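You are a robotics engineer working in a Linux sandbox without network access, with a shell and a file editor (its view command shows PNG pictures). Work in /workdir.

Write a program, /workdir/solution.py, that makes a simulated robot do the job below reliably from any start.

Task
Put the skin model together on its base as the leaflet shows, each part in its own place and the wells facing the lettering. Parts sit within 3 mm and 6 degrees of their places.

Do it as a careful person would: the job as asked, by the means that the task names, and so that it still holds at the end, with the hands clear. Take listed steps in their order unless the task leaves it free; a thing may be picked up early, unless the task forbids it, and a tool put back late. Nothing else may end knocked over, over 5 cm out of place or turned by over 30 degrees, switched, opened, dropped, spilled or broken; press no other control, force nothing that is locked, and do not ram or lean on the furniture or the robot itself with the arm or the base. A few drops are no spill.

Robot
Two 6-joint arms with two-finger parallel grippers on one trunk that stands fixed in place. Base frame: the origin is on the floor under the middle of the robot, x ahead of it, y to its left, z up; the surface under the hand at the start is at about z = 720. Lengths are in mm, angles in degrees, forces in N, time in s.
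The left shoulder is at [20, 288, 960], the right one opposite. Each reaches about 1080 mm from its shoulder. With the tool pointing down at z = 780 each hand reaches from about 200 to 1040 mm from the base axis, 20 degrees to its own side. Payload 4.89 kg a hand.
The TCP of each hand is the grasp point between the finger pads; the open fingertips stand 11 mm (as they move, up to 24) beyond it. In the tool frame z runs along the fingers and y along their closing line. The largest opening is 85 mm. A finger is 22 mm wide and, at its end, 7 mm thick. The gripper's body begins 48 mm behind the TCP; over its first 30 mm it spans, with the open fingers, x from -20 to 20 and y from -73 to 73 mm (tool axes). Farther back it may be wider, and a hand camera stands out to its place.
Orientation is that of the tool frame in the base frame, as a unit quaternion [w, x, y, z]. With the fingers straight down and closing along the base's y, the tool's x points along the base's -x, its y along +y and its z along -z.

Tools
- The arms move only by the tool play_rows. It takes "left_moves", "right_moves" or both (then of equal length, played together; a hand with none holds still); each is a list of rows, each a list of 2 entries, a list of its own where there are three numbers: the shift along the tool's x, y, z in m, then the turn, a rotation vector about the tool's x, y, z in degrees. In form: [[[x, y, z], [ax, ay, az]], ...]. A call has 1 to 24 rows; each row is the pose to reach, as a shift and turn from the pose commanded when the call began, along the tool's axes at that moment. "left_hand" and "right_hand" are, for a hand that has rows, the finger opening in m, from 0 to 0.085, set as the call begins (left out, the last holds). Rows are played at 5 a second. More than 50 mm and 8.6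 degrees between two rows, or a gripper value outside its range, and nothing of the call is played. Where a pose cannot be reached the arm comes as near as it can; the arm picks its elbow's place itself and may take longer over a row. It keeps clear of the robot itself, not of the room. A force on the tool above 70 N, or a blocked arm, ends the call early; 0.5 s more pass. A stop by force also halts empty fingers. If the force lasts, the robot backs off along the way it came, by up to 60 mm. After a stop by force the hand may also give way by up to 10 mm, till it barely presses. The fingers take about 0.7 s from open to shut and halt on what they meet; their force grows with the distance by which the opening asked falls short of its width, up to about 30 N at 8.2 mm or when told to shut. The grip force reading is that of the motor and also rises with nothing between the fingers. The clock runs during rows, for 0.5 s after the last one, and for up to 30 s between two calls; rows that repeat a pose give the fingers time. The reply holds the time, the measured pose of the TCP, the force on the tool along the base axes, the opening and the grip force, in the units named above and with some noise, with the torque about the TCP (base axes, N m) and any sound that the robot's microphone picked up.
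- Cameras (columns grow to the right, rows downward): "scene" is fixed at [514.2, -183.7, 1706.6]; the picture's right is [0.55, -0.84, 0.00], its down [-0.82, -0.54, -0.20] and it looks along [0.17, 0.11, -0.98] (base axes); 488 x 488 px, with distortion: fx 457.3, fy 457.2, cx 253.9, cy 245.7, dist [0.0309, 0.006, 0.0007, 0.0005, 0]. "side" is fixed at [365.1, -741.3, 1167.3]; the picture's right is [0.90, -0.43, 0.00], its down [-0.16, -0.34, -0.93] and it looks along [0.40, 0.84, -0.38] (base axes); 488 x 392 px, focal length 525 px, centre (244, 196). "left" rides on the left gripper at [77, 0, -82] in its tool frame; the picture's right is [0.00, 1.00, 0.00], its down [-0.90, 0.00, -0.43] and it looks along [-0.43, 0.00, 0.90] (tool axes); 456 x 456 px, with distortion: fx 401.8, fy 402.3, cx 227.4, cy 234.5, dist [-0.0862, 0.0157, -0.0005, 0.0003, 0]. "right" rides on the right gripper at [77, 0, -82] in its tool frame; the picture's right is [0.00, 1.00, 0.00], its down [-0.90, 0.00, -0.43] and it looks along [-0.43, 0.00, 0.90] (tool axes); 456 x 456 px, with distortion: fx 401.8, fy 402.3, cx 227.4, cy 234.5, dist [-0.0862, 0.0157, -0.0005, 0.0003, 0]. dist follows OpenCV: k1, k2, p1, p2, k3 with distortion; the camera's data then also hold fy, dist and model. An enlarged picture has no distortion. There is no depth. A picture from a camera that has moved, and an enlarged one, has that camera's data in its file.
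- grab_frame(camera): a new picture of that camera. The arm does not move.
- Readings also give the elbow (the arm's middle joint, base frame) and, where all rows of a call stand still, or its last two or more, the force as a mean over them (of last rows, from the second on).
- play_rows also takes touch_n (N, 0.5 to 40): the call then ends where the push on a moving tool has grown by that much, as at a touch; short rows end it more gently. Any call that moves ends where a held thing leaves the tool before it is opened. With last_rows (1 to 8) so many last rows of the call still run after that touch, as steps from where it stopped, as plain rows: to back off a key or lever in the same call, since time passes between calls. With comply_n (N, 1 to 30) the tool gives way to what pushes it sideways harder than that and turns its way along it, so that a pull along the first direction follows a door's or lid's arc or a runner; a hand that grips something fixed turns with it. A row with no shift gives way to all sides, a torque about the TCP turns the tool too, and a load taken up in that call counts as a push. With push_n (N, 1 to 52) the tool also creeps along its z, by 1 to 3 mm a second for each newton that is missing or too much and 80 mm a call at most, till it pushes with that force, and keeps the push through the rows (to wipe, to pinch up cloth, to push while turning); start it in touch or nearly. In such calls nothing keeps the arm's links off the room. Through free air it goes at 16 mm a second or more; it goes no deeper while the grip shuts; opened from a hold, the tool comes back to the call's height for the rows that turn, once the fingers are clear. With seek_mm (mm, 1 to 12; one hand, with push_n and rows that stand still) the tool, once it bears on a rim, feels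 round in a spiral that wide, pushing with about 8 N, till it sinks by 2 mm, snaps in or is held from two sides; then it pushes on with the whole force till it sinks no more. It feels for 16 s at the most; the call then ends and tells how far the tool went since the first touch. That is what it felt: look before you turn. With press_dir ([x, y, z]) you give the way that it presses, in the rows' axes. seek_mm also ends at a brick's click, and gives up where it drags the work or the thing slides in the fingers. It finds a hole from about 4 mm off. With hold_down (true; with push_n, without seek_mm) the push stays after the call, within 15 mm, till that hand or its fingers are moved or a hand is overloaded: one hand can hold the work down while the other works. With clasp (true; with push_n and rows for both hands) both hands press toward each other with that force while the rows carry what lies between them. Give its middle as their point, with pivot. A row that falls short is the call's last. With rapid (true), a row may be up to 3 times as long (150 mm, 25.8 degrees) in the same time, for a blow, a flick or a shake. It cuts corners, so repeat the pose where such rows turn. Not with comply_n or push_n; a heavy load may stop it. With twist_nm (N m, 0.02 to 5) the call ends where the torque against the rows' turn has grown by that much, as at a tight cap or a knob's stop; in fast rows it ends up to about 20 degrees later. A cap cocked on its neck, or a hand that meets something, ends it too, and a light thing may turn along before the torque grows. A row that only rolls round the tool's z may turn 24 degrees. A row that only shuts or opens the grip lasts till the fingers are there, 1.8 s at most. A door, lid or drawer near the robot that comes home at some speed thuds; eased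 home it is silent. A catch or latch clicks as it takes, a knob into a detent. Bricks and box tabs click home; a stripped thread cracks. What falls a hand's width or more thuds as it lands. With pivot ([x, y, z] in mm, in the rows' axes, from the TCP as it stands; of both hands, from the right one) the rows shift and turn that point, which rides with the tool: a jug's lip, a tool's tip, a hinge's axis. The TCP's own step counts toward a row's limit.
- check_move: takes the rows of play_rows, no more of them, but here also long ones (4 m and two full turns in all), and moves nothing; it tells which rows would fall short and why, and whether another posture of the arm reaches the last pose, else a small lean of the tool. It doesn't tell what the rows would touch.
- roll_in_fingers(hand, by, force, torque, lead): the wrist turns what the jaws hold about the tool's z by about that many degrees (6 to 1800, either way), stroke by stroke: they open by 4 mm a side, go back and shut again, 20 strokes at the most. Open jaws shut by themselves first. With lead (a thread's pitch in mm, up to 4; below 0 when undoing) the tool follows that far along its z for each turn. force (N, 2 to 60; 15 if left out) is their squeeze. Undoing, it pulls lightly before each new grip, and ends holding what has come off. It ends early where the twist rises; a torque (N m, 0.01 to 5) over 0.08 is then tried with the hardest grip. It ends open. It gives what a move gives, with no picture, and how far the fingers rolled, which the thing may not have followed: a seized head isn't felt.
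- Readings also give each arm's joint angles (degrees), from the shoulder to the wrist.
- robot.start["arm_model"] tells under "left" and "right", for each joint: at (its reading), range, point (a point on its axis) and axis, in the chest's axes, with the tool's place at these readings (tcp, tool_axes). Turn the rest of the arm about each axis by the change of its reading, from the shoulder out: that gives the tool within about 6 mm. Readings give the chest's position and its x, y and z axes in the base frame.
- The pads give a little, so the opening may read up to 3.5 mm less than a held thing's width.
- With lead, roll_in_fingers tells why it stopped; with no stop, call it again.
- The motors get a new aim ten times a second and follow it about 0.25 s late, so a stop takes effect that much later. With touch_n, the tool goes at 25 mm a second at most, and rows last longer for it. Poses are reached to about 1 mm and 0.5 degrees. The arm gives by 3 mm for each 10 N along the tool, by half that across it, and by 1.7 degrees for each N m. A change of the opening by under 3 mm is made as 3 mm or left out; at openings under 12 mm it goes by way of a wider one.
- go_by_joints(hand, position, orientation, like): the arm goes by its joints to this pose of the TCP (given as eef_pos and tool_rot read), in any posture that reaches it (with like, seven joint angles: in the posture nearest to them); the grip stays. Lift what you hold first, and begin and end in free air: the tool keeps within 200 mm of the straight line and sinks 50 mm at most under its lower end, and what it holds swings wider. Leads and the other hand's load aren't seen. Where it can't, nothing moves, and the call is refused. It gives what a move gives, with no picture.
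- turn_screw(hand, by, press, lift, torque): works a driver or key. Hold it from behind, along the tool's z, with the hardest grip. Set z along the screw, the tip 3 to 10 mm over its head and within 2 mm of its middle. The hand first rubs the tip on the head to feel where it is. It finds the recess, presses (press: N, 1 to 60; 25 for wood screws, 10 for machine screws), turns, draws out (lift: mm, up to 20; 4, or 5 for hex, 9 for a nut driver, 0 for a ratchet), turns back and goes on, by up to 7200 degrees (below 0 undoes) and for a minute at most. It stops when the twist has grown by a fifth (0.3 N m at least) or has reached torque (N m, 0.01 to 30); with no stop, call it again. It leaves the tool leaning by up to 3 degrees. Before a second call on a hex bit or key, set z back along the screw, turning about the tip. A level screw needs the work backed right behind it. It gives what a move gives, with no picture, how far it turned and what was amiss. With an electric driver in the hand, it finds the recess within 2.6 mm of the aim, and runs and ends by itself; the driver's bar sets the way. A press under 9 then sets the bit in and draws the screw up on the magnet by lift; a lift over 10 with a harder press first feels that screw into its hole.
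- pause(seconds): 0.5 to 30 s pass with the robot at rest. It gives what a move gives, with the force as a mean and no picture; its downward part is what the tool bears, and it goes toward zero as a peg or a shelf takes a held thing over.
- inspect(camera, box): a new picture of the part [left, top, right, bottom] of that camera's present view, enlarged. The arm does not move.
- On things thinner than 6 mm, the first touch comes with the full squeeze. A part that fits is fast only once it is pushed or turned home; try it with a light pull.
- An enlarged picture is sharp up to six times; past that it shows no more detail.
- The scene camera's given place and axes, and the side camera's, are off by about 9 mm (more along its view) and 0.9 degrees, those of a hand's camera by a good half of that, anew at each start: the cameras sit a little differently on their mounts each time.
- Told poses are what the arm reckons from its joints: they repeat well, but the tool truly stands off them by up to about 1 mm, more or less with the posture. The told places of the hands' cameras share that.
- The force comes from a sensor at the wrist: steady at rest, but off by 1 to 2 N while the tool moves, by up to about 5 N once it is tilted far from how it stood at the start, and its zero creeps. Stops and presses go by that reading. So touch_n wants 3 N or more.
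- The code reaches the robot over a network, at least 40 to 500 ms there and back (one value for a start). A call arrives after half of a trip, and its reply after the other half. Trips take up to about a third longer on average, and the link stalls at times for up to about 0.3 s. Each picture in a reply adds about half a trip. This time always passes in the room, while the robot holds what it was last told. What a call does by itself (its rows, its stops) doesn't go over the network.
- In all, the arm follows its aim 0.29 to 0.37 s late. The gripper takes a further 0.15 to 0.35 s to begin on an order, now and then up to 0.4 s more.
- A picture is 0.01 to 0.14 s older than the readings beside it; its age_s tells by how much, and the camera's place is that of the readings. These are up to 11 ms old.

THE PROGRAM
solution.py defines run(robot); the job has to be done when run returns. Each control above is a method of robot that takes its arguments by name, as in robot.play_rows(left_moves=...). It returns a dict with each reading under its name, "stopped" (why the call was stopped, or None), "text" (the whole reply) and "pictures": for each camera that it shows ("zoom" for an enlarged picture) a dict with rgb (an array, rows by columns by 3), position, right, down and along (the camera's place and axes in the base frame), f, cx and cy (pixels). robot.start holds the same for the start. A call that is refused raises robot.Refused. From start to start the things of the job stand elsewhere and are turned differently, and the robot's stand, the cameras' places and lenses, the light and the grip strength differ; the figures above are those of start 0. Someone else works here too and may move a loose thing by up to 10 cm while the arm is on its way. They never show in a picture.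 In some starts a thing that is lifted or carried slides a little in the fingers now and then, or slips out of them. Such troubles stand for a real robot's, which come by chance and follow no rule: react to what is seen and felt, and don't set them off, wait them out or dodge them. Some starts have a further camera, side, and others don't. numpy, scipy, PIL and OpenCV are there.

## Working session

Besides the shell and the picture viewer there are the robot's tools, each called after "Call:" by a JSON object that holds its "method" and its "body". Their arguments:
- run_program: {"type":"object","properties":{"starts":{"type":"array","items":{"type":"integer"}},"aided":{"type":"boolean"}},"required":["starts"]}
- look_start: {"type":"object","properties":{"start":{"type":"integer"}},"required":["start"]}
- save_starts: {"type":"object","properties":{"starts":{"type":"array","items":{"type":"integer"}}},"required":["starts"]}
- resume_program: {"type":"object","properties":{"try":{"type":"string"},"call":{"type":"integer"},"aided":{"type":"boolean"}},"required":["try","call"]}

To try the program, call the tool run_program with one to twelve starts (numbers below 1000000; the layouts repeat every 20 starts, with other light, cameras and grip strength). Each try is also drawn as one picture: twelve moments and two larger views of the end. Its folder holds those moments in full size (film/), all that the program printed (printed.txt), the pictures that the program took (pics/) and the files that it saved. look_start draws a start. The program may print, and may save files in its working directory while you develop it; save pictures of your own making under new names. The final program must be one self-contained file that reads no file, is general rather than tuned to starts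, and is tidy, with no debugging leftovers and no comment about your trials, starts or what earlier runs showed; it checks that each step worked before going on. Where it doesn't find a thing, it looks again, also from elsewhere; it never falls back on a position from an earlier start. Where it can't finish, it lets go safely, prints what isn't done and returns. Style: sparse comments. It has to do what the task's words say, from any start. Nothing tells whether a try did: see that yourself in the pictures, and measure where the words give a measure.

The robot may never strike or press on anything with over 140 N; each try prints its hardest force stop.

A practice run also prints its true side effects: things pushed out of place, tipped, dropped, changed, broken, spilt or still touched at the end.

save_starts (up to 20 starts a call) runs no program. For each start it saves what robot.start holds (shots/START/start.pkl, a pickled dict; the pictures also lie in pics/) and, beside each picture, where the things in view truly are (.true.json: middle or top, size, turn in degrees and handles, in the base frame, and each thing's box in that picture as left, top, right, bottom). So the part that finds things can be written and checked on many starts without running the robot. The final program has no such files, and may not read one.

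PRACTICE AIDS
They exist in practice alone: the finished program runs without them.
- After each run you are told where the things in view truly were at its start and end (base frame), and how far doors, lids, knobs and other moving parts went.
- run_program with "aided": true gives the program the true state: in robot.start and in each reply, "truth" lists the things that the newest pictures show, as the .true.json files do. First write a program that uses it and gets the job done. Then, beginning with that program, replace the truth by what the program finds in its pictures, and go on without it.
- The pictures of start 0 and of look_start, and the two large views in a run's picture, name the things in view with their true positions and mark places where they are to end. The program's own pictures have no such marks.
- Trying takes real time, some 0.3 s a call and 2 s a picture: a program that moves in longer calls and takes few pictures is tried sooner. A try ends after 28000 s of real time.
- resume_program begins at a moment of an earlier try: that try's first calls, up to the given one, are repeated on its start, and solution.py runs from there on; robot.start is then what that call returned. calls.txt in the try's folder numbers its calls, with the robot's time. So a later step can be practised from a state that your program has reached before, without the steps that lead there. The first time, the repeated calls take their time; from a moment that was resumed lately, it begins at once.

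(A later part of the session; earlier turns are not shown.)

```bash
cd /workdir && cat src/c_vision.py src/d_arm.py
```

```text
# Vision

class View:
    """A picture without distortion, and the pose of the camera that took it."""

    def __init__(self, picture):
        self.told = from_axes(picture["position"], picture["right"], picture["down"], picture["along"])
        self.pose = self.told
        self.f = picture["f"]
        self.centre = np.array([picture["cx"], picture["cy"]]) - 0.5
        rgb = np.ascontiguousarray(picture["rgb"], dtype=np.uint8)
        if picture.get("dist") is not None:
            lens = np.array([[self.f, 0, self.centre[0]], [0, self.f, self.centre[1]], [0, 0, 1]])
            rgb = cv2.undistort(rgb, lens, np.array(picture["dist"], float))
        self.rgb = rgb.astype(np.float32)
        self.size = np.array(rgb.shape[1::-1])
        self.clear = np.pad(np.ones(self.size[::-1] - 8, np.uint8), 4)
        self.cache = {}

    @property
    def eye(self):
        return self.pose[:3, 3]

    def pixels(self, local):
        return local[..., :2] / np.maximum(local[..., 2:], 5) * self.f + self.centre

    def project(self, points):
        return self.pixels(carry(inv(self.pose), points))

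    def scale(self, points):
        return self.f / np.maximum(carry(inv(self.pose), points)[..., 2], 30)

    def shows(self, points, margin=0.0):
        beyond = np.abs(self.project(points) - self.size / 2) - self.size / 2
        return beyond.max(axis=-1) < margin * self.scale(points)

    def drop(self, pixels, height):
        """Where the rays through these pixels come down to a height."""
        rays = np.column_stack([(pixels - self.centre) / self.f, np.ones(len(pixels))]) @ self.pose[:3, :3].T
        return self.eye + rays * ((height - self.eye[2]) / np.minimum(rays[:, 2], -0.01))[:, None]

    def blind(self, solid):
        for box in corners(solid):
            local = carry(inv(self.pose), box)
            if local[:, 2].min() > 15:
                cv2.fillConvexPoly(self.clear, cv2.convexHull(np.int32(self.pixels(local))), 0)

    def at(self, image, pixels):
        index = np.clip(np.rint(pixels), 0, self.size - 1).astype(int)
        return image[index[..., 1], index[..., 0]]

    def slopes(self, blur):
        smooth = cv2.GaussianBlur(self.rgb, (0, 0), blur) * (blur / 8)
        return cv2.Sobel(smooth, -1, 1, 0), cv2.Sobel(smooth, -1, 0, 1)

    def directions(self, blur):
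        """Edge directions as doubled angles, of length near one on any clear edge."""
        level = max(0, round(2 * np.log2(blur)))
        if level not in self.cache:
            gx, gy = self.slopes(2 ** (level / 2))
            xx, yy, xy = (gx * gx).sum(2), (gy * gy).sum(2), (gx * gy).sum(2)
            strength = np.sqrt(xx + yy)
            self.cache[level] = np.dstack([xx - yy, 2 * xy]) / (strength * (strength + 7) + 1e-3)[..., None]
        return self.cache[level]

    def tint(self, colour):
        """How much each pixel looks like a colour, from 0 to 1."""
        if colour not in self.cache:
            hue, full, light = cv2.split(cv2.cvtColor(cv2.GaussianBlur(self.rgb, (0, 0), 0.8), cv2.COLOR_RGB2HSV))
            if colour == "pale":
                like = ramp(light, 95, 150) * ramp(full, 0.42, 0.3)
            elif colour == "dark":
                like = ramp(light, 165, 90)
            elif colour == "hole":
                like = -np.log(light + 40)
            else:
                middle, slack, least = HUES[colour]
                away = np.abs((hue - middle + 180) % 360 - 180)
                like = ramp(away, 1.4 * slack, 0.7 * slack) * ramp(full, least - 0.07, least + 0.07)
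            self.cache[colour] = like.astype(np.float32)
        return self.cache[colour]

    def spots(self, colour, radius):
        """Pixels where a blob of that colour stands out from all sides but one line, best first."""
        inner = cv2.GaussianBlur(self.tint(colour), (0, 0), max(0.7, 0.5 * radius))
        pairs = []
        for turn in np.radians((0, 45, 90, 135)):
            step = np.rint(1.9 * radius * np.array([np.sin(turn), np.cos(turn)])).astype(int)
            pairs.append(inner - np.maximum(np.roll(inner, step, (0, 1)), np.roll(inner, -step, (0, 1))))
        lift = np.mean(pairs, axis=0) * self.clear
        side = 2 * int(max(radius, 3)) + 1
        rows, columns = np.nonzero((lift > 0.1) & (lift == cv2.dilate(lift, np.ones((side, side)))))
        return np.column_stack([columns, rows])[np.argsort(-lift[rows, columns])]

    def trace(self, marks, poses):
        """Marks of a thing at each pose: place before the camera, pixel, normal and weight."""
        moves = (inv(self.pose) @ poses).astype(np.float32)
        marks, turn = marks.astype(np.float32), moves[:, :3, :3].swapaxes(1, 2)
        local = marks[:, 0:3] @ turn + moves[:, None, :3, 3]
        ray = unit(local)
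        across = np.cross(ray, marks[:, 3:6] @ turn)
        length = norm(across)
        local += marks[:, 12:13] * across / (length[..., None] + 1e-6)
        weight = marks[:, 13] * np.where(marks[:, 13] < 0, length > 0.6, length)
        for face in (marks[:, 6:9], marks[:, 9:12]):
            weight *= np.einsum("kni,kni->kn", face @ turn, ray) <= -0.04 * norm(face)
        pixels = self.pixels(local)
        return local, pixels, unit(across[..., :2]), weight * self.at(self.clear, pixels)

    def exposed(self, marks, pose, cover):
        """The marks that none of the covering boxes hides."""
        points = carry(self.pose, self.trace(marks, pose[None])[0][0])
        return marks[first_hit(self.eye, points, cover, shrink=0.8) > 1]

    def nearest_edges(self, pixels, normals, reach):
        """The distance in pixels along each normal to the best edge within reach; NaN if none."""
        if "slopes" not in self.cache:
            gx, gy = self.slopes(1.2)
            self.cache["slopes"] = gx, gy, max(2.0, 3 * np.median(norm(gx)))
        gx, gy, grain = self.cache["slopes"]
        shares = np.linspace(-1.1, 1.1, 23)
        probe = (pixels[:, None] + (reach[:, None] * shares)[..., None] * normals[:, None]).astype(np.float32)
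        dx, dy = (cv2.remap(g, probe, None, cv2.INTER_CUBIC) for g in (gx, gy))
        nx, ny = normals[:, None, :1], normals[:, None, 1:]
        steep, askew = norm(dx * nx + dy * ny), norm(dy * nx - dx * ny)
        before, here, after = steep[:, :-2], steep[:, 1:-1], steep[:, 2:]
        peak = (here > before) & (here >= after) & (here > grain) & (here > 1.3 * askew[:, 1:-1])
        best = np.arange(len(pixels)), np.argmax(peak * here * np.exp(-shares[1:-1] ** 2), axis=1)
        fine = (before - after)[best] / np.minimum(2 * (before - 2 * here + after)[best], -1e-6)
        return np.where(peak[best], (shares[1:-1][best[1]] + 0.1 * fine) * reach, np.nan)


Slack = namedtuple("Slack", "owners spread axes", defaults=[None])
Slack.__doc__ = "Things or views that may move together by about this much along and round these axes."


def match(shape, poses, views, blur, cover=None, count=200):
    """How well edges and colours agree with each pose, tolerant by about blur mm."""
    totals = np.zeros((4, len(poses)))
    middles = carry(poses, shape.middle)
    for view, (colour, marks) in product(views, (("edge", shape.edges), *shape.paint.items())):
        shown = view.shows(middles, shape.radius / 2)
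        if not shown.any():
            continue
        marks = marks[::1 + len(marks) // (count if colour == "edge" else count // 3)]
        marks = marks if cover is None else view.exposed(marks, poses[0], cover)
        _, pixels, normal, weight = view.trace(marks, poses[shown])
        if colour == "edge":
            field = view.at(view.directions(blur * view.scale(middles[shown][0])), pixels)
            nx, ny = normal[..., 0], normal[..., 1]
            agreement = field[..., 0] * (nx * nx - ny * ny) + field[..., 1] * 2 * nx * ny
            totals[:2, shown] += (weight * agreement).sum(1), weight.sum(1)
        else:
            totals[2:, shown] += (weight * view.at(view.tint(colour), pixels)).sum(1), weight.clip(0).sum(1)
    edges, paint = totals[0] / (totals[1] + 4), totals[2] / (totals[3] + 1)
    return edges + (0.25 if shape.kind == "layer" else 0.6) * paint


def misfit(thing, view, reach, cover):
    """Per visible edge mark: its place, the way in which it is measured, the miss in mm, its weight."""
    marks = view.exposed(thing.shape.edges, thing.pose, cover)
    traced = [values[0] for values in view.trace(marks, thing.pose[None])]
    local, pixels, normal, weight = (values[traced[3] > 0] for values in traced)
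    if not len(local):
        return local, local, weight, weight
    scale = view.f / local[:, 2]
    miss = view.nearest_edges(pixels, normal, np.maximum(reach * scale, 1.3)) / scale
    way = np.column_stack([normal, -np.sum(normal * local[:, :2], axis=1) / local[:, 2]])
    return carry(view.pose, local), way @ view.pose[:3, :3].T, miss, weight


def fit(things, views, slacks, reaches, cover_of):
    """Move what has slack till the things' edges lie on those in the pictures."""
    prior = 1 / np.concatenate([slack.spread for slack in slacks]) ** 2
    moved = np.zeros(len(prior))
    for reach in reaches:
        rows = []
        for thing, view in product(things, views):
            points, way, miss, weight = misfit(thing, view, reach, cover_of(thing))
            row = []
            for slack in slacks:
                axes = view.pose if slack.axes is None else slack.axes
                sign = (thing in slack.owners) - (view in slack.owners)
                lever = np.radians(np.cross(points - axes[:3, 3], way))
                row += [sign * way @ axes[:3, :3], sign * lever @ axes[:3, :3]]
            rows.append(np.column_stack([*row, miss, weight])[np.isfinite(miss)])
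        rows = np.vstack(rows)
        slope, miss, weight = rows[:, :-2], rows[:, -2], rows[:, -1]
        step = np.zeros(len(prior))
        for softness in (1, 0.5, 0.3, 0.25):
            trust = 4 * weight / (1 + ((miss - slope @ step) / (softness * reach)) ** 2) ** 1.5
            step = np.linalg.solve(slope.T * trust @ slope + np.diag(prior), slope.T @ (trust * miss) - prior * moved)
        moved += step
        for slack, change in zip(slacks, step.reshape(-1, 2, 3)):
            for owner in slack.owners:
                axes = owner.pose if slack.axes is None else slack.axes
                owner.pose = axes @ frame(*change) @ inv(axes) @ owner.pose


def likeness(thing, views, cover):
    """From 0 to 1: how much of the thing's edges and paint the pictures show where they should be."""
    found, expected, painted, area = 0, 3, 0, 0.5
    for view in views:
        _, _, miss, weight = misfit(thing, view, 0.9, cover)
        found, expected = found + weight[np.isfinite(miss)].sum(), expected + weight.sum()
        for colour, marks in thing.shape.paint.items():
            _, pixels, _, weight = view.trace(view.exposed(marks, thing.pose, cover), thing.pose[None])
            painted += np.sum(weight * view.at(view.tint(colour), pixels))
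            area += weight.clip(0).sum()
    share = 0.12 if thing.shape.kind == "layer" else 0.35
    return (1 - share) * found / expected + share * painted / area


def settle(thing, views, spread, cover_of, axes=None):
    """Search round a thing's pose, coarse to fine, and fit it there. Returns its likeness."""
    axes = frame(thing.middle) if axes is None else axes
    views = [view for view in views if view.shows(thing.middle, thing.shape.radius)]
    if not views:
        return 0.0
    spread, cover = np.array(spread, float), cover_of(thing)
    dice = np.random.default_rng(0)
    guess, elite = thing.pose, np.zeros((1, 6))
    for share in (1, 0.5, 0.25, 0.12):
        trials = elite[dice.integers(len(elite), size=350)] + dice.normal(size=(350, 6)) * spread * share
        trials = np.vstack([elite, trials])
        poses = axes @ frame(trials[:, :3], trials[:, 3:]) @ inv(axes) @ guess
        blur = np.clip(0.4 * share * spread[:3].max(), 0.6, thing.shape.size.min() / 4)
        scores = match(thing.shape, poses, views, blur, cover) - 0.004 * np.sum((trials / spread) ** 2, axis=1)
        elite = trials[np.argsort(-scores)[:8]]
    results = []
    for start in (guess, poses[np.argmax(scores)]):
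        thing.pose = start
        fit([thing], views, [Slack([thing], spread, axes)], (2.5, 1.5, 1, 0.8), cover_of)
        results.append((likeness(thing, views, cover), thing.pose))
    score, thing.pose = results[int(results[1][0] > results[0][0] + 0.015)]
    return score




def guesses(shape, view, floor):
    """Resting poses that put one of the shape's anchors on a spot of that colour."""
    scale = view.scale(view.drop(view.size[None] / 2, TABLE)[0])
    for colour, radius, points in shape.anchors:
        spots = view.spots(colour, radius * scale)[:14 if colour in ("hole", "pale") else 7]
        for rest, point in product(shape.rests(), points):
            upright = rest[2, 2] > 0.9
            step = {"peg": 360, "layer": 5}.get(shape.kind, 10) if upright else 12
            turned = frame(turn=np.outer(range(0, 360, step), Z)) @ rest @ frame(point)
            height = turned[0, 2, 3]
            turned[:, :3, 3] = 0
            if height > 1:
                for at in view.drop(spots, floor(view.drop(spots, TABLE + height)) + height):
                    yield frame(at) @ turned @ frame(-np.array(point))


def candidates(shape, views, floor, doubt, count):
    """The most promising poses of a shape that the pictures show whole, no two alike."""
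    poses = np.concatenate([np.empty((0, 4, 4))] + [g for view in views for g in guesses(shape, view, floor)])
    tips = corners(boxes(np.eye(4), shape.blocks)).reshape(-1, 3) @ poses[:, :3, :3].swapaxes(1, 2)
    poses = poses[np.any([view.shows(tips + poses[:, None, :3, 3]) for view in views], axis=0).all(axis=1)]
    dice = np.random.default_rng(0)
    for copies, blur, marks, keep in ((1, 0.3, 50, 160), (16, 0.15, 120, 40), (16, 0.08, 200, count)):
        if not len(poses):
            break
        blur *= 7 if shape.kind == "peg" else 14
        jolts = dice.normal(size=(copies, len(poses), 3)) * np.linspace(0, 2 * blur, copies)[:, None, None]
        jolts, poses = jolts.reshape(-1, 3), np.tile(poses, (copies, 1, 1))
        middles = carry(poses, shape.middle)
        poses = frame(middles + jolts * (X + Y), jolts * Z * 50 / shape.radius) @ frame(-middles) @ poses
        poses = poses[np.argsort(doubt(poses) - match(shape, poses, views, blur, count=marks))]
        cells = np.column_stack([poses[:, :2, 3] / max(15, shape.radius / 2), poses[:, :3, 1], poses[:, 2, :3]])
        poses = poses[np.sort(np.unique(np.rint(cells).astype(int), axis=0, return_index=True)[1])[:keep]]
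    return poses


class Camera:
    """A fixed camera or that of a hand, with the correction found for its mount."""

    def __init__(self, robot, name, arm=None):
        self.robot, self.name, self.arm = robot, name, arm
        self.lens = View(robot.start["pictures"][name])
        self.mount = inv(arm.tool) @ self.lens.told if arm else self.lens.told
        self.fix = np.eye(4)

    def aimed(self, tool):
        self.lens.pose = tool @ self.mount @ self.fix
        return self.lens

    def vantage(self, target, yaw, tilt, distance):
        """The tool's pose from which the target is in the middle of the picture."""
        tool = frame(turn=yaw * Z) @ frame(turn=-tilt * Y) @ DOWN
        return frame(target - carry(self.aimed(tool).pose, distance * Z)) @ tool

    def look(self, points=None):
        """A picture of the smallest square that holds these points."""
        lens = self.aimed(self.arm.tool if self.arm else np.eye(4))
        low, high = np.zeros(2), lens.size
        if points is not None:
            pixels = np.clip(lens.project(np.reshape(points, (-1, 3))), low, high)
            low, high = pixels.min(axis=0), pixels.max(axis=0)
        side = int(np.clip((high - low).max(), lens.size.min() / 6, lens.size.min()))
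        left, top = np.clip((low + high - side) / 2, 0, lens.size - side).astype(int).tolist()
        view = View(self.robot.inspect(camera=self.name, box=[left, top, left + side, top + side])["pictures"]["zoom"])
        if self.arm:
            view.told = self.arm.offset @ view.told
            self.arm.tool = view.told @ inv(self.mount)
        view.pose = view.told @ self.fix
        return view
# The arms

class Arm:
    """One arm: its readings, its reach and its moves."""

    def __init__(self, robot, side):
        self.robot, self.side = robot, side
        start = robot.start
        self.model = {key: np.array(value) for key, value in start["arm_model"][side].items()}
        self.chest = from_axes(start["chest position"], *start["chest axes"])
        self.shoulder = carry(self.chest, self.model["point"][0])
        self.outward = np.sign(self.shoulder[1])
        self.rest = frame((390, 480 * self.outward, TABLE + 190)) @ DOWN
        self.offset = np.eye(4)
        self.load = None
        self.in_hand = self.grip = self.origin = None
        self.read(start)
        self.aim = self.tool
        self.camera = Camera(robot, side, self)

    def read(self, reply):
        w, x, y, z = reply[f"{self.side}_tool_rot"]
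        turn = Rotation.from_quat([x, y, z, w]).as_rotvec(degrees=True)
        self.tool = self.offset @ frame(reply[f"{self.side}_eef_pos"], turn)
        self.width = reply[f"{self.side}_width"]
        self.force = np.array(reply[f"{self.side}_wrist_force"])
        if self.load:
            self.load.pose = self.tool @ self.in_hand

    def correct(self, shift):
        self.offset, self.tool, self.aim = (frame(shift) @ pose for pose in (self.offset, self.tool, self.aim))

    def reaches(self, tool):
        """Whether the joints can bring the tool to this pose, well inside their ranges."""
        model = self.model
        turns = np.zeros(len(model["at"]))
        home = from_axes(model["tcp"], *model["tool_axes"])
        for goal in blend(self.chest @ home, tool, [0.25, 0.5, 0.75] + [1] * 5):
            chain = [self.chest]
            for link in frame(model["point"], model["axis"] * turns[:, None]) @ frame(-model["point"]):
                chain.append(chain[-1] @ link)
            here, chain = chain[-1] @ home, np.array(chain[:-1])
            axes = np.einsum("kij,kj->ki", chain[:, :3, :3], model["axis"])
            points = np.einsum("kij,kj->ki", chain[:, :3, :3], model["point"]) + chain[:, :3, 3]
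            slope = np.hstack([np.radians(np.cross(axes, here[:3, 3] - points)), 4 * axes])
            error = np.concatenate([goal[:3, 3] - here[:3, 3], 4 * turn_of(goal @ inv(here))])
            step = np.linalg.solve(slope @ slope.T + 0.01 * np.eye(len(turns)), slope @ error)
            turns += step / max(1, np.abs(step).max() / 45)
            turns = np.clip(turns, model["range"][:, 0] + 14 - model["at"], model["range"][:, 1] - 8 - model["at"])
        return norm(error) < 1

    def solid(self, tool):
        hand = boxes(tool, hand_blocks(self.width))
        return np.concatenate([hand, boxes(tool @ self.in_hand, self.load.shape.blocks)]) if self.load else hand

    def play(self, poses, width=None, touch=None):
        """Play poses as the rows of one call. Returns whether the last one was reached."""
        steps = inv(self.aim) @ np.array(poses)
        call = {f"{self.side}_moves": np.stack([steps[:, :3, 3] / 1000, turn_of(steps)], axis=1).tolist()}
        if width is not None:
            call[f"{self.side}_hand"] = float(min(width, OPEN)) / 1000
        if touch:
            call["touch_n"] = touch
        reply = self.robot.play_rows(**call)
        self.read(reply)
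        there = not reply["stopped"] and norm(self.tool[:3, 3] - poses[-1][:3, 3]) < 4
        self.aim = blend(poses[-1], self.tool, [0.35])[0] if there else self.tool
        if self.load and self.width < self.grip.span - min(5, 0.85 * self.grip.span):
            lost, self.load = self.load, None
            raise Setback(f"the {lost.name} slipped out of the fingers")
        return there

    def move(self, *stops, step=45, width=None, touch=None):
        """Go through these poses in straight lines, and come to rest at the last."""
        rows = [self.aim]
        for stop in stops:
            if not np.allclose(stop, rows[-1]):
                rows.extend(between(rows[-1], stop, step)[1:])
        rows = rows[1:] + rows[-1:]
        return all(self.play(rows[i:i + 20], width, touch) for i in range(0, len(rows), 20))

    def fingers(self, width):
        """Set the opening and wait till the fingers are there or stand still."""
        self.play([self.aim] * 2, width)
        for _ in range(3):
            before = self.width
            if abs(before - width) < 2:
                break
            self.play([self.aim])
            if abs(self.width - before) < 0.5:
                break
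```

```bash
cd /workdir && cat src/e_bench.py
```

```text
# Finding things

class Bench:
    """What is known of the things on the table, and the looking and travelling that it takes."""

    def __init__(self, robot):
        self.arms = [Arm(robot, side) for side in ("left", "right")]
        self.scene = Camera(robot, "scene")
        self.base, self.board = Thing("base", base_shape()), Thing("board", board_shape())
        self.parts = leaflet_parts(self.base)

    @property
    def table(self):
        return TABLE if self.base.pose is None else self.base.pose[2, 3] - BOARD_HEIGHT

    def other(self, arm):
        return self.arms[arm is self.arms[0]]

    def cover(self, but=None):
        things = [thing for thing in (self.base, self.board, *self.parts) if thing is not but]
        return np.concatenate([np.empty((0, 5, 3))] + [thing.solid for thing in things if thing.pose is not None])

    def obstacles(self, but=None):
        room = [boxes(frame(self.table * Z), [(0, 2000, -2000, 2000, -50, 0)])]
        if self.board.pose is not None:
            room.append(boxes(self.board.pose @ frame(LEAFLET_FOOT * X, LEAFLET_LEAN * Y), [LEAFLET]))
        return np.concatenate([self.cover(but), *room])

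    def beyond_board(self, points):
        return (np.abs(carry(inv(self.board.pose), points)) - self.board.shape.size / 2)[..., :2].max(axis=-1)

    def floor(self, points):
        """The height of what a loose thing at each of these places would lie on."""
        level = np.full(len(points), self.table)
        for thing in (self.board, self.base, *(p for p in self.parts if p.done and p.shape.kind == "layer")):
            over = np.all((np.abs(carry(inv(thing.pose), points)) < thing.shape.size / 2)[:, :2], axis=1)
            level[over] = thing.pose[2, 3] + thing.shape.size[2]
        return level

    def look(self, camera, points=None):
        view = camera.look(points)
        for arm in self.arms:
            view.blind(boxes(arm.tool, (finger_blocks if arm is camera.arm else hand_blocks)(arm.width)))
        return view

    def headroom(self, solid, obstacles):
        """Clearance from all that is known and, off the board, from what else may lie there."""
        points = corners(solid).reshape(-1, 3)
        if self.board.pose is not None:
            points = points[self.beyond_board(points) > 30]
        return min(clearance(solid, obstacles), points[:, 2].min(initial=np.inf) - self.table - CLUTTER_HEIGHT)

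    def go(self, arm, goal, width=None):
        """Rise as far as needed, cross over and come down at the goal."""
        helper = self.other(arm)
        obstacles = np.concatenate([self.obstacles(arm.load), helper.solid(helper.tool)])
        for height in min(arm.aim[2, 3], goal[2, 3]) + np.arange(0, 260, 20):
            a, b = (raised(pose, max(0, height - pose[2, 3])) for pose in (arm.aim, goal))
            across = frame(b[:3, 3] - a[:3, 3])
            for way in ([a, b], [a, across @ a, b], [a, inv(across) @ b, b]):
                poses = [pose for leg in zip(way, way[1:]) for pose in between(*leg, 12)]
                if (all(self.headroom(arm.solid(pose), obstacles) > 7 for pose in poses)
                        and all(arm.reaches(pose) for pose in poses[4::4])):
                    if not arm.move(*way, goal, width=width):
                        raise Setback(f"the {arm.side} arm was stopped on its way")
                    return
        raise Setback(f"the {arm.side} arm finds no free way")

    def park(self, arm):
        if norm(arm.tool[:3, 3] - arm.rest[:3, 3]) > 20:
            self.go(arm, arm.rest)

    def find_base(self):
        grid = np.array(list(product(range(450, 1000, 16), range(-400, 401, 16), range(-60, 91, 30))))
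        poses = frame(grid * (X + Y) + (TABLE + BOARD_HEIGHT) * Z, grid * Z)
        for camera in (self.scene, *(arm.camera for arm in self.arms)):
            for arm in self.arms:
                self.park(arm)
            if camera.arm:
                self.go(camera.arm, camera.vantage(np.array([700, 100 * camera.arm.outward, TABLE]), 0, 0, 500))
            view = self.look(camera)
            shown = poses[view.shows(poses[:, :3, 3], -60)]
            self.base.pose = shown[np.argmax(match(self.base.shape, shown, [view], 8, count=60))]
            if settle(self.base, [view], (12, 12, 8, 0.5, 0.5, 12), self.cover) > 0.65:
                return
            self.base.pose = None
        raise Setback("the base is not to be seen")

    def calibrate(self, arm):
        """Find how the camera sits on the hand from views all round the base. Returns the base's pose."""
        base, views = self.base, []
        for yaw, tilt, distance in ((0, 0, 330), (45, 20, 260), (90, 0, 215), (-45, 20, 260), (-90, 0, 215)):
            self.go(arm, arm.camera.vantage(carry(base.pose, 26 * Z), yaw * arm.outward, tilt, distance), OPEN)
            views.append(self.look(arm.camera, base.surroundings(20)))
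            if len(views) == 1:
                settle(base, views, (15, 15, 10, 1, 1, 3), self.cover)
            slacks = [Slack(views, (8, 8, 8, 1, 1, 1)), Slack([base], (20, 20, 20, 1, 1, 3), frame(base.middle))]
            fit([base], views, slacks, (14, 10, 7, 4, 2.5, 1.5, 1, 0.8), self.cover)
            arm.camera.fix = inv(views[0].told) @ views[0].pose
        if min(likeness(base, [view], self.cover(base)) for view in views) < 0.65:
            arm.camera.fix = np.eye(4)
            raise Setback(f"the views of the {arm.side} camera do not agree")
        self.park(arm)
        return frame(base.pose[:3, 3], turn_of(base.pose) * Z)

    def prepare(self):
        """Bring the three cameras and both arms to agree on where the base is."""
        base, board = self.base, self.board
        board.pose = None
        self.find_base()
        rough = base.pose
        poses = np.array([self.calibrate(arm) for arm in self.arms])
        agreed = frame(poses[:, :3, 3].mean(axis=0), turn_of(poses).mean(axis=0))
        for arm, pose in zip(self.arms, poses):
            arm.correct(agreed[:3, 3] - pose[:3, 3])
        base.pose = rough
        view = self.look(self.scene, base.surroundings(60))
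        if settle(base, [view], (12, 12, 8, 0.5, 0.5, 2), self.cover) > 0.6:
            self.scene.fix = inv(view.told) @ frame(agreed[:3, 3] - base.pose[:3, 3]) @ view.pose
        base.pose = agreed
        board.pose = agreed @ frame((BOARD_AHEAD, 0, -BOARD_HEIGHT))
        views = self.tiles(1)
        slacks = [Slack(views, (10, 10, 10, 1, 1, 1)), Slack([board], (2, 2, 0.1, 0.01, 0.01, 0.2), board.pose)]
        fit([base, board], views, slacks, (10, 7, 5, 3, 2, 1.2), self.cover)
        self.scene.fix = inv(views[0].told) @ views[0].pose
        self.locate(views)

    def tiles(self, spread):
        """Scene pictures of the board and, with a spread over one, of more table round it."""
        places = spread * np.array(list(product((-150, 80), (-250, 0, 250), [0])))
        tile = spread * np.array([(-120, 120, -135, 135, 0, 30)])
        return [self.look(self.scene, corners(boxes(self.board.pose @ frame(at), tile))) for at in places]

    def doubt(self, part, poses):
        """What speaks against these poses before any picture is asked."""
        middles = carry(poses, part.shape.middle)
        doubt = 0.2 * ramp(self.beyond_board(middles), 60, 220)
        if part.shape.kind != "vessel":
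            doubt += 0.08 * (poses[..., 2, 2] < 0.7)
        for place in part.mistaken:
            doubt += 0.12 * (norm(middles - place) < 15)
        for thing in self.parts:
            if thing is not part and thing.pose is not None and thing.shape.kind == part.shape.kind:
                inside = np.abs(carry(inv(thing.pose), middles) - thing.shape.middle) < thing.shape.size / 2 + 3
                doubt += inside.all(axis=-1)
        return doubt

    def search(self, part, views):
        """Look for a part all over these pictures; its pose is None if it is not there."""
        shape, results = part.shape, [(shape.least, None)]

        def weigh(poses):
            for part.pose in poses:
                score = settle(part, views, (3, 3, 2, 1, 1, 4), self.cover)
                results.append((score - self.doubt(part, part.pose), part.pose))
            part.pose = max(results, key=lambda result: result[0])[1]

        seats = [p.goal for p in self.parts if p.host is part.host and p.host.done and not p.done]
        weigh([*candidates(shape, views, self.floor, partial(self.doubt, part), 6), *seats])
        if part.pose is not None and shape.kind == "layer":
            flips = frame(shape.middle, 180 * np.eye(3)) @ frame(-shape.middle)
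            weigh(part.pose @ flips)

    def locate(self, views):
        """Check on the loose parts, and search for those that are not where they were."""
        loose = [part for part in self.parts if not part.done]
        for part in loose:
            if part.pose is not None and settle(part, views, (1, 1, 1, 0.3, 0.3, 1), self.cover) < part.shape.least + 0.1:
                part.pose = None
        for part in loose:
            if part.pose is None:
                self.search(part, views)

    def find(self, part):
        """Look for a part from above, then farther out, then with the hands' cameras."""
        for arm in self.arms:
            self.park(arm)
        for spread in (1, 1.6):
            self.locate(self.tiles(spread))
            if part.pose is not None:
                return
        for (x, y, yaw), arm in product(((-60, 30, -45), (70, 80, -45), (-100, 220, 0), (-250, 100, 0)), self.arms):
            self.park(self.other(arm))
            target = carry(self.board.pose, (x, y * arm.outward, 20))
            self.go(arm, arm.camera.vantage(target, yaw * arm.outward, 10, 320), OPEN)
            self.search(part, [self.look(arm.camera)])
            if part.pose is not None:
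                return
        raise Setback(f"the {part.name} is not to be seen")

    def best_vantage(self, arm, part, options, avoid=None, unlike=()):
        """Of these (yaw, tilt, distance), the free and reachable one that shows the part best."""
        points, cover = carry(part.pose, part.shape.edges[::5, :3]), self.cover(part)
        ranked = []
        for order, option in enumerate(options):
            tool = arm.camera.vantage(part.middle, *option)
            eye = arm.camera.aimed(tool).eye
            hidden = np.mean(first_hit(eye, points, cover, shrink=0.8) < 1)
            alike = sum(ramp(angle(unit(eye - part.middle), unit(view.eye - part.middle)), 45, 10) for view in unlike)
            ranked.append((hidden + alike + 0.015 * order, order, tool))
        for _, _, tool in sorted(ranked):
            solid = boxes(tool, hand_blocks(OPEN))
            if (self.headroom(solid, self.obstacles()) > 12 and arm.reaches(tool)
                    and (avoid is None or clearance(solid, avoid) > 35)):
                return tool
        return None

    def examine(self, part):
        """Measure a part where it lies, from two sides."""
        arm = min(self.arms, key=lambda arm: norm(arm.shoulder - part.middle))
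        self.park(self.other(arm))
        near = 165 + 1.2 * part.shape.radius
        options = [(yaw * arm.outward, tilt, distance) for distance, tilt, yaw
                   in product((near, near + 70), (15, 0, 30), (0, -40, -80, 40, 80))]
        views, place = [], part.middle
        for _ in range(2):
            tool = self.best_vantage(arm, part, options, unlike=views)
            if tool is None:
                raise Setback(f"the {part.name} cannot be looked at")
            self.go(arm, tool, OPEN)
            views.append(self.look(arm.camera, part.surroundings(16)))
            guess = part.pose
            for spread in ((4, 4, 4, 2, 2, 4), (10, 10, 12, 15, 15, 15)):
                part.pose = guess
                if settle(part, views, spread, self.cover) > part.shape.least:
                    break
            else:
                part.mistaken.append(place)
                raise Setback(f"the {part.name} is not where it was seen")
```

```bash
cd /workdir && cat src/f_job.py
```

```text
# The job

Plan = namedtuple("Plan", "cost arm grip held goal")


class Job(Bench):
    """Takes the parts one by one to their seats."""

    def stance(self, arm, part, poses, grip, obstacles, costs, limit):
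        """The cheapest of these poses of a part at which the hand can use the grip, and its cost."""
        tools = poses @ grip.pose
        lean, yaw = attitude(tools)
        costs = costs + (norm(lean) / 30) ** 2 + ((yaw + 30 * arm.outward) / 200) ** 2 + 8 * np.abs(tools[:, 2, 1])
        costs[(norm(lean) > 53) | (np.abs(yaw) > 135)] = np.inf
        for tool in part.blocked:
            costs += 3 * (norm(tools[:, :3, 3] - tool[:3, 3]) < 12) * (np.abs(tools[:, :3, 1] @ tool[:3, 1]) > 0.8)
        best = None
        for index in np.argsort(costs):
            if costs[index] >= limit:
                break
            hand = np.concatenate([boxes(raised(tools[index], up), hand_blocks(grip.opening)) for up in (0, 20, 45)])
            room = clearance(hand, obstacles)
            cost = costs[index] + 3 * ramp(room, 2.8, 1) + ramp(room, 10, 1)
            if room > 1 and cost < limit and arm.reaches(tools[index]):
                limit, best = cost, poses[index]
        return limit, best

    def plan(self, part, start, goals, costs=0.0, limit=14.0):
        """The best arm and grip to take a part from one pose to any of some others, or None."""
        obstacles, starts, best = self.obstacles(part), part.shape.equals(start), None
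        nearest = min(norm(arm.shoulder - start[:3, 3]) for arm in self.arms)
        for grip, arm in product(sorted(part.shape.grips, key=lambda grip: grip.cost), self.arms):
            cost = grip.cost + (norm(arm.shoulder - start[:3, 3]) - nearest) / 100
            taking, held = self.stance(arm, part, starts, grip, obstacles, cost, limit)
            if held is not None:
                total, goal = self.stance(arm, part, goals, grip, obstacles, taking + costs(goals @ grip.pose), limit)
                if goal is not None:
                    limit, best = total, Plan(total, arm, grip, held, goal)
        return best

    def plan_to_seat(self, part, start, limit=14.0):
        def costs(tools):
            if part.shape.kind != "peg":
                return 0.0
            # Upright and with the jaws' flat side to the front, where the other hand watches from.
            return 3 * np.abs(tools[:, :3, 1] @ self.base.pose[:3, 1]) + 99 * (tools[:, 2, 2] > -0.93)

        return self.plan(part, start, part.shape.equals(raised(part.goal, part.shape.drop)), costs, limit)

    def plan_to_spot(self, part):
        """A plan to put a part on a free spot, on its feet if that can be done."""
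        shape, obstacles = part.shape, self.obstacles(part)
        grid = carry(self.board.pose, list(product(range(-280, 121, 40), range(-160, 161, 40), [0])))
        grid[:, 2] = self.floor(grid)
        half = shape.radius + 25
        spots = [at for at in grid if at[2] < self.table + BOARD_HEIGHT + 1 and norm(at - part.middle) > 30
                 and clearance(boxes(frame(at), [(-half, half, -half, half, 3, 120)]), obstacles) > 1
                 and abs(self.beyond_board(at)) > shape.radius]
        spots.sort(key=lambda at: norm(at - part.middle) + 0.5 * at[0])
        for rest, yaws in zip(shape.rests(), (range(0, 360, 30), (-90,))):
            for at in spots[:4]:
                goals = frame(at, np.outer(yaws, Z)) @ rest
                goals = goals if len(goals) > 1 else shape.equals(goals[0])
                plan = self.plan(part, part.pose, goals, lambda tools: 0.0, 20)
                if plan:
                    return plan
        return None

    def shove(self, part):
        """Push a hemmed-in part by its end till the fingers have room. Returns whether that could be done."""
        size, obstacles, best = part.shape.size, self.obstacles(part), None
        limit = 14.0
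        for travel, end in product(range(30, 121, 10), (1, -1)):
            swept = (-size[0] / 2, size[0] / 2, *sorted((0, -end * (size[1] / 2 + travel + 4))), 3, size[2])
            if clearance(boxes(part.pose, [swept]), obstacles) < 0:
                continue
            way = -end * travel * unit(part.pose[:3, 1] * (X + Y))
            plan = self.plan_to_seat(part, frame(way - 3 * unit(way)) @ part.pose, limit - travel / 100)
            if not plan:
                continue
            tip = carry(part.pose, (0, end * (size[1] / 2 + 19), 4))
            facing = np.degrees(np.arctan2(way[1], way[0]))
            for arm, turn, tilt in product(self.arms, range(0, 360, 90), (0, 8, -8)):
                yaw = (facing + turn + 180) % 360 - 180
                tool = frame(tip, tilt * Y) @ frame(turn=yaw * Z) @ DOWN @ frame(-finger_length(0) * Z)
                last = frame(way + (12 if turn % 180 else 8) * unit(way)) @ tool
                room = min(clearance(boxes(raised(pose, 0), hand_blocks(0)[4:]), obstacles)
                           for pose in between(tool, last, 15))
                cost = plan.cost + travel / 100 + abs(tilt) / 30 + 0.5 * (turn % 180 == 0) + 2 * ramp(room, 10, 3)
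                cost += 0.2 * (arm is not plan.arm)
                if (cost < limit and abs(yaw) < 135 and room > 3 and clearance(boxes(tool, hand_blocks(0)), obstacles) > 1
                        and arm.reaches(tool) and arm.reaches(last)):
                    limit, best = cost, (arm, tool, last)
        if best:
            arm, tool, last = best
            self.park(self.other(arm))
            self.approach(arm, tool, 0)
            if not arm.move(tool, step=5, touch=4):
                raise Setback(f"something is in the way beside the {part.name}")
            arm.move(last, step=5, touch=10)
            arm.move(frame(5 * unit(tool[:3, 3] - last[:3, 3])) @ arm.aim)
        return bool(best)

    def approach(self, arm, tool, width):
        """Bring the hand to the lowest point straight above this pose at which it is well clear."""
        obstacles = self.obstacles()
        for up in range(15, 150, 5):
            if all(self.headroom(boxes(raised(tool, up), hand_blocks(w)), obstacles) > 9 for w in (width, arm.width)):
                break
        self.go(arm, raised(tool, up), width)

    def take(self, part, plan):
        arm, grip = plan.arm, plan.grip
        self.park(self.other(arm))
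        part.pose = plan.held
        self.approach(arm, part.pose @ grip.pose, OPEN)
        view = self.look(arm.camera, part.surroundings(8))
        if settle(part, [view], (1.5, 1.5, 0.1, 0.1, 0.1, 1), self.cover) < part.shape.least - 0.1:
            raise Setback(f"the {part.name} is no longer where it was")
        tool = part.pose @ grip.pose
        arm.move(raised(tool, arm.aim[2, 3] - tool[2, 3]), width=grip.opening)
        arm.fingers(grip.opening)
        if not arm.move(tool, step=5, touch=4) and norm(arm.tool[:3, 3] - tool[:3, 3]) > 1.5:
            part.blocked.append(tool)
            raise Setback(f"the fingers met something on their way to the {part.name}")
        arm.fingers(0)
        if not -min(4, 0.85 * grip.span) < arm.width - grip.span < 2.5:
            arm.fingers(max(grip.opening, arm.width + 8))
            raise Setback(f"the fingers did not close on the {part.name}")
        held = inv(arm.tool) @ part.pose
        squeezed = frame((held @ grip.pose)[:3, 3] * (X + Z), turn_of(held @ grip.pose) * Y)
        arm.load, arm.grip, arm.origin, arm.in_hand = part, grip, part.pose, squeezed @ inv(grip.pose)
        arm.move(raised(arm.aim, 14), step=7)

    def built(self):
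        return [self.base] + [part for part in self.parts if part.done]

    def sight(self, part, arms):
        """Pictures of a part at the model, each lined up with what is already built."""
        points = np.concatenate([part.surroundings(8), corners(boxes(part.goal, [(-30, 30, -35, 35, 0, 30)]))])
        views = [self.look(arm.camera, points) for arm in arms]
        for arm, view in zip(arms, views):
            owners = [view]
            if arm.load:
                part.pose = arm.tool @ arm.in_hand
                owners.append(part)
            slack = Slack(owners, (0.6, 0.6, 0.6, 0.12, 0.12, 0.12), view.pose)
            wide = part.solid + np.outer((0, 0, 0, 0, 3), X + Y + Z)
            fit(self.built(), [view], [slack], (2, 1.2, 0.8), lambda thing: np.concatenate([self.cover(thing), wide]))
        return views

    def check_load(self, arm, views):
        """Measure how the part sits in the fingers now."""
        part = arm.load
        guess = part.pose
        pads = guess @ inv(arm.in_hand) @ frame((finger_length(arm.width) - 6) * Z)
        results = []
        for spread in ((3, 0.4, 3, 1, 4, 1), (8, 0.6, 8, 2, 18, 2)):
            part.pose = guess
            results.append((settle(part, views, spread, self.cover, pads), part.pose))
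            if results[-1][0] > part.shape.least + 0.15:
                break
        score, part.pose = max(results, key=lambda result: result[0])
        if score < part.shape.least - 0.1:
            raise Setback(f"the {part.name} does not sit in the fingers as it should")
        arm.in_hand = arm.in_hand @ inv(guess) @ part.pose

    def insert(self, arm, goal):
        """Lower the held part into its seat while the other hand's camera watches."""
        part, helper = arm.load, self.other(arm)
        entry = part.stages[0]
        self.go(arm, raised(goal, entry + 14) @ inv(arm.in_hand))
        busy = np.concatenate([arm.solid(raised(arm.aim, -down)) for down in np.linspace(-40, entry + 14, 5)])
        options = [(yaw * helper.outward, tilt, distance) for distance, tilt, yaw
                   in product((290, 340, 400), (42, 30), (-50, -65) if part.shape.kind == "vessel" else (-20, -40))]
        post = self.best_vantage(helper, part, options, avoid=busy)
        arms = [arm] if post is None else [arm, helper]
        if post is not None:
            self.go(helper, raised(post, -entry / 3), OPEN)
        nudges = iter(0.9 * np.array([NONE, X, -X, Y, -Y]))
        nudge, aligned = NONE, False
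        for _ in range(16):
            self.check_load(arm, self.sight(part, arms))
            shift, turn = part.off(part.goal)
            seated = frame(nudge) @ part.nearest(part.goal) @ inv(part.pose) @ arm.tool
            height = shift[2]
            if not aligned and height > entry + 1:
                arm.move(raised(seated, max(height, entry + 6)), raised(seated, entry + 3), step=10)
                height, aligned = entry + 3, True
                if norm(shift[:2]) > 2 or turn > 2:
                    continue
            depth = max([stage - 9 for stage in part.stages if 24 < stage < height + 5], default=-1.5)
            free = arm.move(raised(seated, height - 1), raised(seated, depth), step=4, touch=5)
            left = arm.tool[2, 3] - seated[2, 3]
            if left < part.shape.drop + 1.5:
                self.release(arm)
                return arms
            if not free:
                nudge, aligned = next(nudges, None), False
                if nudge is None:
                    break
                arm.move(raised(arm.aim, 4))
        raise Setback(f"the {part.name} does not go into its place")

    def release(self, arm):
        arm.load = None
        arm.fingers(arm.grip.opening)
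        arm.move(raised(arm.aim, 12), step=6)
        arm.move(raised(arm.aim, 48))

    def confirm(self, part, arms):
        """Check that a part which was just let go sits in its place."""
        arms[0].fingers(OPEN)
        part.pose = part.nearest(part.goal)
        score = settle(part, self.sight(part, arms), (2, 2, 2, 2, 2, 2), self.cover)
        for arm in arms[1:]:
            self.park(arm)
        part.done = score > part.shape.least and part.seated()

    def put_down(self, arm, goal):
        part = arm.load
        above = goal @ inv(arm.in_hand)
        while self.headroom(arm.solid(above), self.obstacles(part)) < 9:
            above = raised(above, 5)
        self.go(arm, above)
        arm.move(raised(goal, -6) @ inv(arm.in_hand), step=4, touch=3)
        self.release(arm)

    def advance(self, part):
        """One step with a part: seat it, or else make it easier to take."""
        if part.pose is None:
            self.find(part)
        self.examine(part)
        if part.seated():
            part.done = True
            return
        plan = self.plan_to_seat(part, part.pose)
        if plan:
            self.take(part, plan)
            self.confirm(part, self.insert(plan.arm, plan.goal))
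        elif part.shape.kind == "peg" or not self.shove(part):
            plan = self.plan_to_spot(part)
            if not plan:
                raise Setback(f"there is no way to take the {part.name}")
            self.take(part, plan)
            self.put_down(plan.arm, plan.goal)

    def clear_hands(self):
        """Lay down what is held and take both hands away."""
        for arm in sorted(self.arms, key=lambda arm: arm.tool[0, 3]):
            if arm.load:
                self.put_down(arm, arm.origin)
            self.park(arm)

    def assemble(self):
        self.prepare()
        for part in self.parts:
            for _ in range(8):
                try:
                    self.advance(part)
                except Setback as setback:
                    print(setback)
                    if not any(arm.load for arm in self.arms):
                        part.pose = None
                    self.clear_hands()
                if part.done:
                    break
            else:
                return


def run(robot):
    job = Job(robot)
    try:
        job.assemble()
        job.clear_hands()
    except Setback as setback:
        print(setback)
    missing = [part.name for part in job.parts if not part.done]
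    print("Not in place: " + ", ".join(missing) if missing else "The skin model is put together.")
```

```bash
cd /workdir && cat dev/debug.py dev/util.py dev/t_plan.py
```

```text
# ---- practice-only instrumentation
import pickle, sys, time, traceback, os
np.set_printoptions(precision=1, suppress=True, linewidth=200)
class _D: t = 0; n = 0; truth = {}; k = 0; out = None; pics = True; dir = '.'
def _log(*a):
    print(f'[{_D.n} {_D.t:.0f}s]', *a, file=_D.out, flush=True)
_N = {'fat layer': 'fat layer', 'dermis': 'dermis layer', 'epidermis': 'epidermis layer', 'artery': 'model artery', 'vein': 'model vein', 'sweat gland': 'sweat gland', 'nerve ending': 'nerve ending', 'left hair': 'hair follicle', 'right hair': 'hair follicle'}
class _Rec:
    def __init__(s, robot):
        s.r = robot; s.start = robot.start; s.Refused = robot.Refused; s.calls = [('start', {}, dict(robot.start))]
    def __getattr__(s, name):
        def call(**kw):
            r = getattr(s.r, name)(**kw); s.calls.append((name, kw, dict(r))); _D.n += 1; _D.t = r.get('t', _D.t)
            if r.get('pictures'):
                for nm in {t['name'] for t in r.get('truth') or []}: _D.truth[nm] = [t for t in r['truth'] if t['name'] == nm]
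            if name == 'play_rows' and (r['stopped'] or 'touch_n' in kw or 'push_n' in kw or kw.get('left_hand', kw.get('right_hand')) == 0):
                h = 'left' if 'left_moves' in kw else 'right'
                _log('   play', h, r[h + '_eef_pos'], 'F', r[h + '_wrist_force'], 'w', r[h + '_width'], (r['stopped'] or '')[:70])
            return r
        return call
def _draw(view, thing, cover):
    im = np.ascontiguousarray(view.rgb.astype(np.uint8)[:, :, ::-1])
    cv2.drawContours(im, cv2.findContours(view.clear, cv2.RETR_LIST, cv2.CHAIN_APPROX_SIMPLE)[0], -1, (255, 255, 0), 1)
    pts, _, miss, w = misfit(thing, view, 0.9, cover)
    if len(pts):
        for p, m in zip(view.project(pts), miss):
            cv2.circle(im, tuple(int(v) for v in p * 8), 8, (0, 255, 0) if np.isfinite(m) else (255, 0, 255), -1, cv2.LINE_AA, 3)
    return cv2.resize(im, (456, 456))
def _err(thing):
    ts = _D.truth.get(_N.get(thing.name))
    if not ts or thing.pose is None: return ''
    t = min(ts, key=lambda t: norm(thing.middle - t['centre']))
    return f"err {thing.middle - t['centre']} true yaw {t['yaw']} tilt {t['tilt']}"
_settle = settle
def settle(thing, views, spread, cover_of, *a, **k):
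    before = thing.middle; score = _settle(thing, views, spread, cover_of, *a, **k)
    f = sys._getframe(1)
    while f.f_code.co_name in ('<listcomp>', '<genexpr>', 'measure'): f = f.f_back
    who = f.f_code.co_name
    if who not in ('weigh', 'locate'):
        _log(f'  {who} {thing.name} {score:.2f} at {thing.middle} moved {thing.middle - before} z-axis {np.degrees(np.arcsin(thing.pose[:2, 2].clip(-1,1)))} y-axis {np.degrees(np.arcsin(thing.pose[[0,2], 1].clip(-1,1)))}', _err(thing))
        if _D.pics: cv2.imwrite(f'{_D.dir}/o{_D.n:03d}_{who}.jpg', np.hstack([_draw(v, thing, cover_of(thing)) for v in views[:3]]))
    return score
def _wrap(cls, name, show):
    f = getattr(cls, name)
    def g(self, *a, **k):
        t = time.process_time(); r = f(self, *a, **k); m = show(self, r, *a)
        if m: _log(name, m, f'cpu {time.process_time() - t:.1f}')
        return r
    setattr(cls, name, g)
def _pl(p):
    if not p: return 'none'
    a, b = attitude(p.held @ p.grip.pose), attitude(p.goal @ p.grip.pose)
    return f'{p.cost:.1f} {p.arm.side} grip {p.grip.pose[:3, 3]} open {p.grip.opening} pick {a[0][:2]} {a[1]:.0f} place {b[0][:2]} {b[1]:.0f} at {p.goal[:3, 3]}'
_wrap(Bench, 'search', lambda s, r, p, *a: f"{p.name} {None if p.pose is None else (p.middle, p.pose[2, 2].round(2))} {_err(p)}")
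_wrap(Bench, 'calibrate', lambda s, r, a: f'{r[:3, 3]} {turn_of(r)} fix {a.camera.fix[:3, 3]}')
_wrap(Job, 'plan_to_seat', lambda s, r, p, *a: len(a) == 1 and f'{p.name} {_pl(r)}')
_wrap(Job, 'plan_to_spot', lambda s, r, p, *a: f'{p.name} {_pl(r)}')
_wrap(Job, 'shove', lambda s, r, p, *a: f'{p.name} {r}')
_wrap(Job, 'advance', lambda s, r, p, *a: f'{p.name} done={p.done} ' + (f'{p.off(p.goal)}' if p.done else ''))
_init = Setback.__init__
def _sb(self, *a):
    _init(self, *a); _log('SETBACK', *a)
Setback.__init__ = _sb
_run = run
def run(robot):
    rec = _Rec(robot); _D.out = _D.out or open('log.txt', 'w')
    try:
        _run(rec)
    except Exception:
        _log(traceback.format_exc()); print('CRASH', traceback.format_exc()[-300:])
    finally:
        if _D.dir == '.': pickle.dump(rec.calls, open('calls.pkl', 'wb'))
import glob,pickle,re,sys,time,cv2,numpy as np
sys.path.insert(0,'/workdir')
from lib import *
np.set_printoptions(precision=2,suppress=True,linewidth=200)
def logs(only=None):
    fs=sorted(glob.glob('/workdir/runs/0[01][901]_start*/log.pkl'),key=lambda f:int(re.search(r'start(\d+)',f)[1]))
    for f in fs:
        s=int(re.search(r'start(\d+)',f)[1])
        if not only or s in only: yield s,pickle.load(open(f,'rb'))
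def truth(log):
    T={}
    for k,r in log.items():
        for t in r.get('truth',[]): T[(t['name'],tuple(t['centre']))]=t
    return list(T.values())
def draw(view,things,cover_of=None,k=2):
    im=cv2.resize(view.rgb.astype(np.uint8)[:,:,::-1],None,fx=k,fy=k,interpolation=cv2.INTER_CUBIC)
    m=cv2.resize(view.clear,None,fx=k,fy=k,interpolation=cv2.INTER_NEAREST)
    cv2.drawContours(im,cv2.findContours(m,cv2.RETR_LIST,cv2.CHAIN_APPROX_SIMPLE)[0],-1,(255,255,0),1)
    for t in things:
        if t.pose is None: continue
        cover=cover_of(t) if cover_of else np.empty((0,5,3))
        pts,_,miss,w=misfit(t,view,0.9,cover)
        if not len(pts): continue
        for p,m in zip(view.project(pts),miss):
            cv2.circle(im,tuple(np.int32(((p+0.5)*k-0.5)*8)),8,(0,255,0) if np.isfinite(m) else (255,0,255),-1,cv2.LINE_AA,3)
    return im
def sheet(ims,cols,path,size=None):
    size=size or max(i.shape[0] for i in ims)
    ims=[cv2.resize(i,(size,size),interpolation=cv2.INTER_AREA) for i in ims]
    while len(ims)%cols: ims.append(np.zeros_like(ims[0]))
    cv2.imwrite(path,np.vstack([np.hstack(ims[i:i+cols]) for i in range(0,len(ims),cols)]))
def handview(r,side):
    v=View(r['pictures']['zoom']); tool,w=r['tools'][side]
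    v.blind(boxes(tool,finger_blocks(w))); return v
from util import *
import dbg
from dbg import *
from dbg import _N,_pl
dbg._D.out=open('/dev/null','w')
only=[int(a) for a in sys.argv[1:]]
for s,log in logs(only):
    class R: start=log['start']
    J=Job(R); T=truth(log); by=np.mean([t['centre'][1] for t in T if t['name'].startswith('model')])
    J.base.pose=frame((705,by,728)); J.board.pose=frame((765,by,720))
    hairs=sorted([t for t in T if t['name']=='hair follicle'],key=lambda t:t['centre'][1])
    for p in J.parts:
        t=[t for t in T if t['name']==_N[p.name]][0] if 'hair' not in p.name else hairs['left' in p.name]
        p.pose=frame(t['centre'],(t['yaw']+(90 if p.shape.kind=='layer' else 0))*Z)@frame(turn=t['tilt']*X)@frame(-p.shape.middle)
    print('==',s)
    for p in J.parts:
        t0=time.time(); r=J.plan_to_seat(p,p.pose)
        if only or not r or r.cost>2.2: print('  ',p.name,_pl(r),'%.1fs'%(time.time()-t0))
        if not r and p.shape.kind=='peg': print('     spot',_pl(J.plan_to_spot(p)),'%.1fs'%(time.time()-t0))
        elif not r:
            J.park=lambda a:0; J.approach=lambda *a:0
            def mv(a,*st,**k):
                if k: print('     shove',a.side,st[0][:3,3],attitude(st[0]),'%.1fs'%(time.time()-t0))
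                return True
            Arm.move=mv; J.shove(p)
        p.pose=p.goal; p.done=True
```

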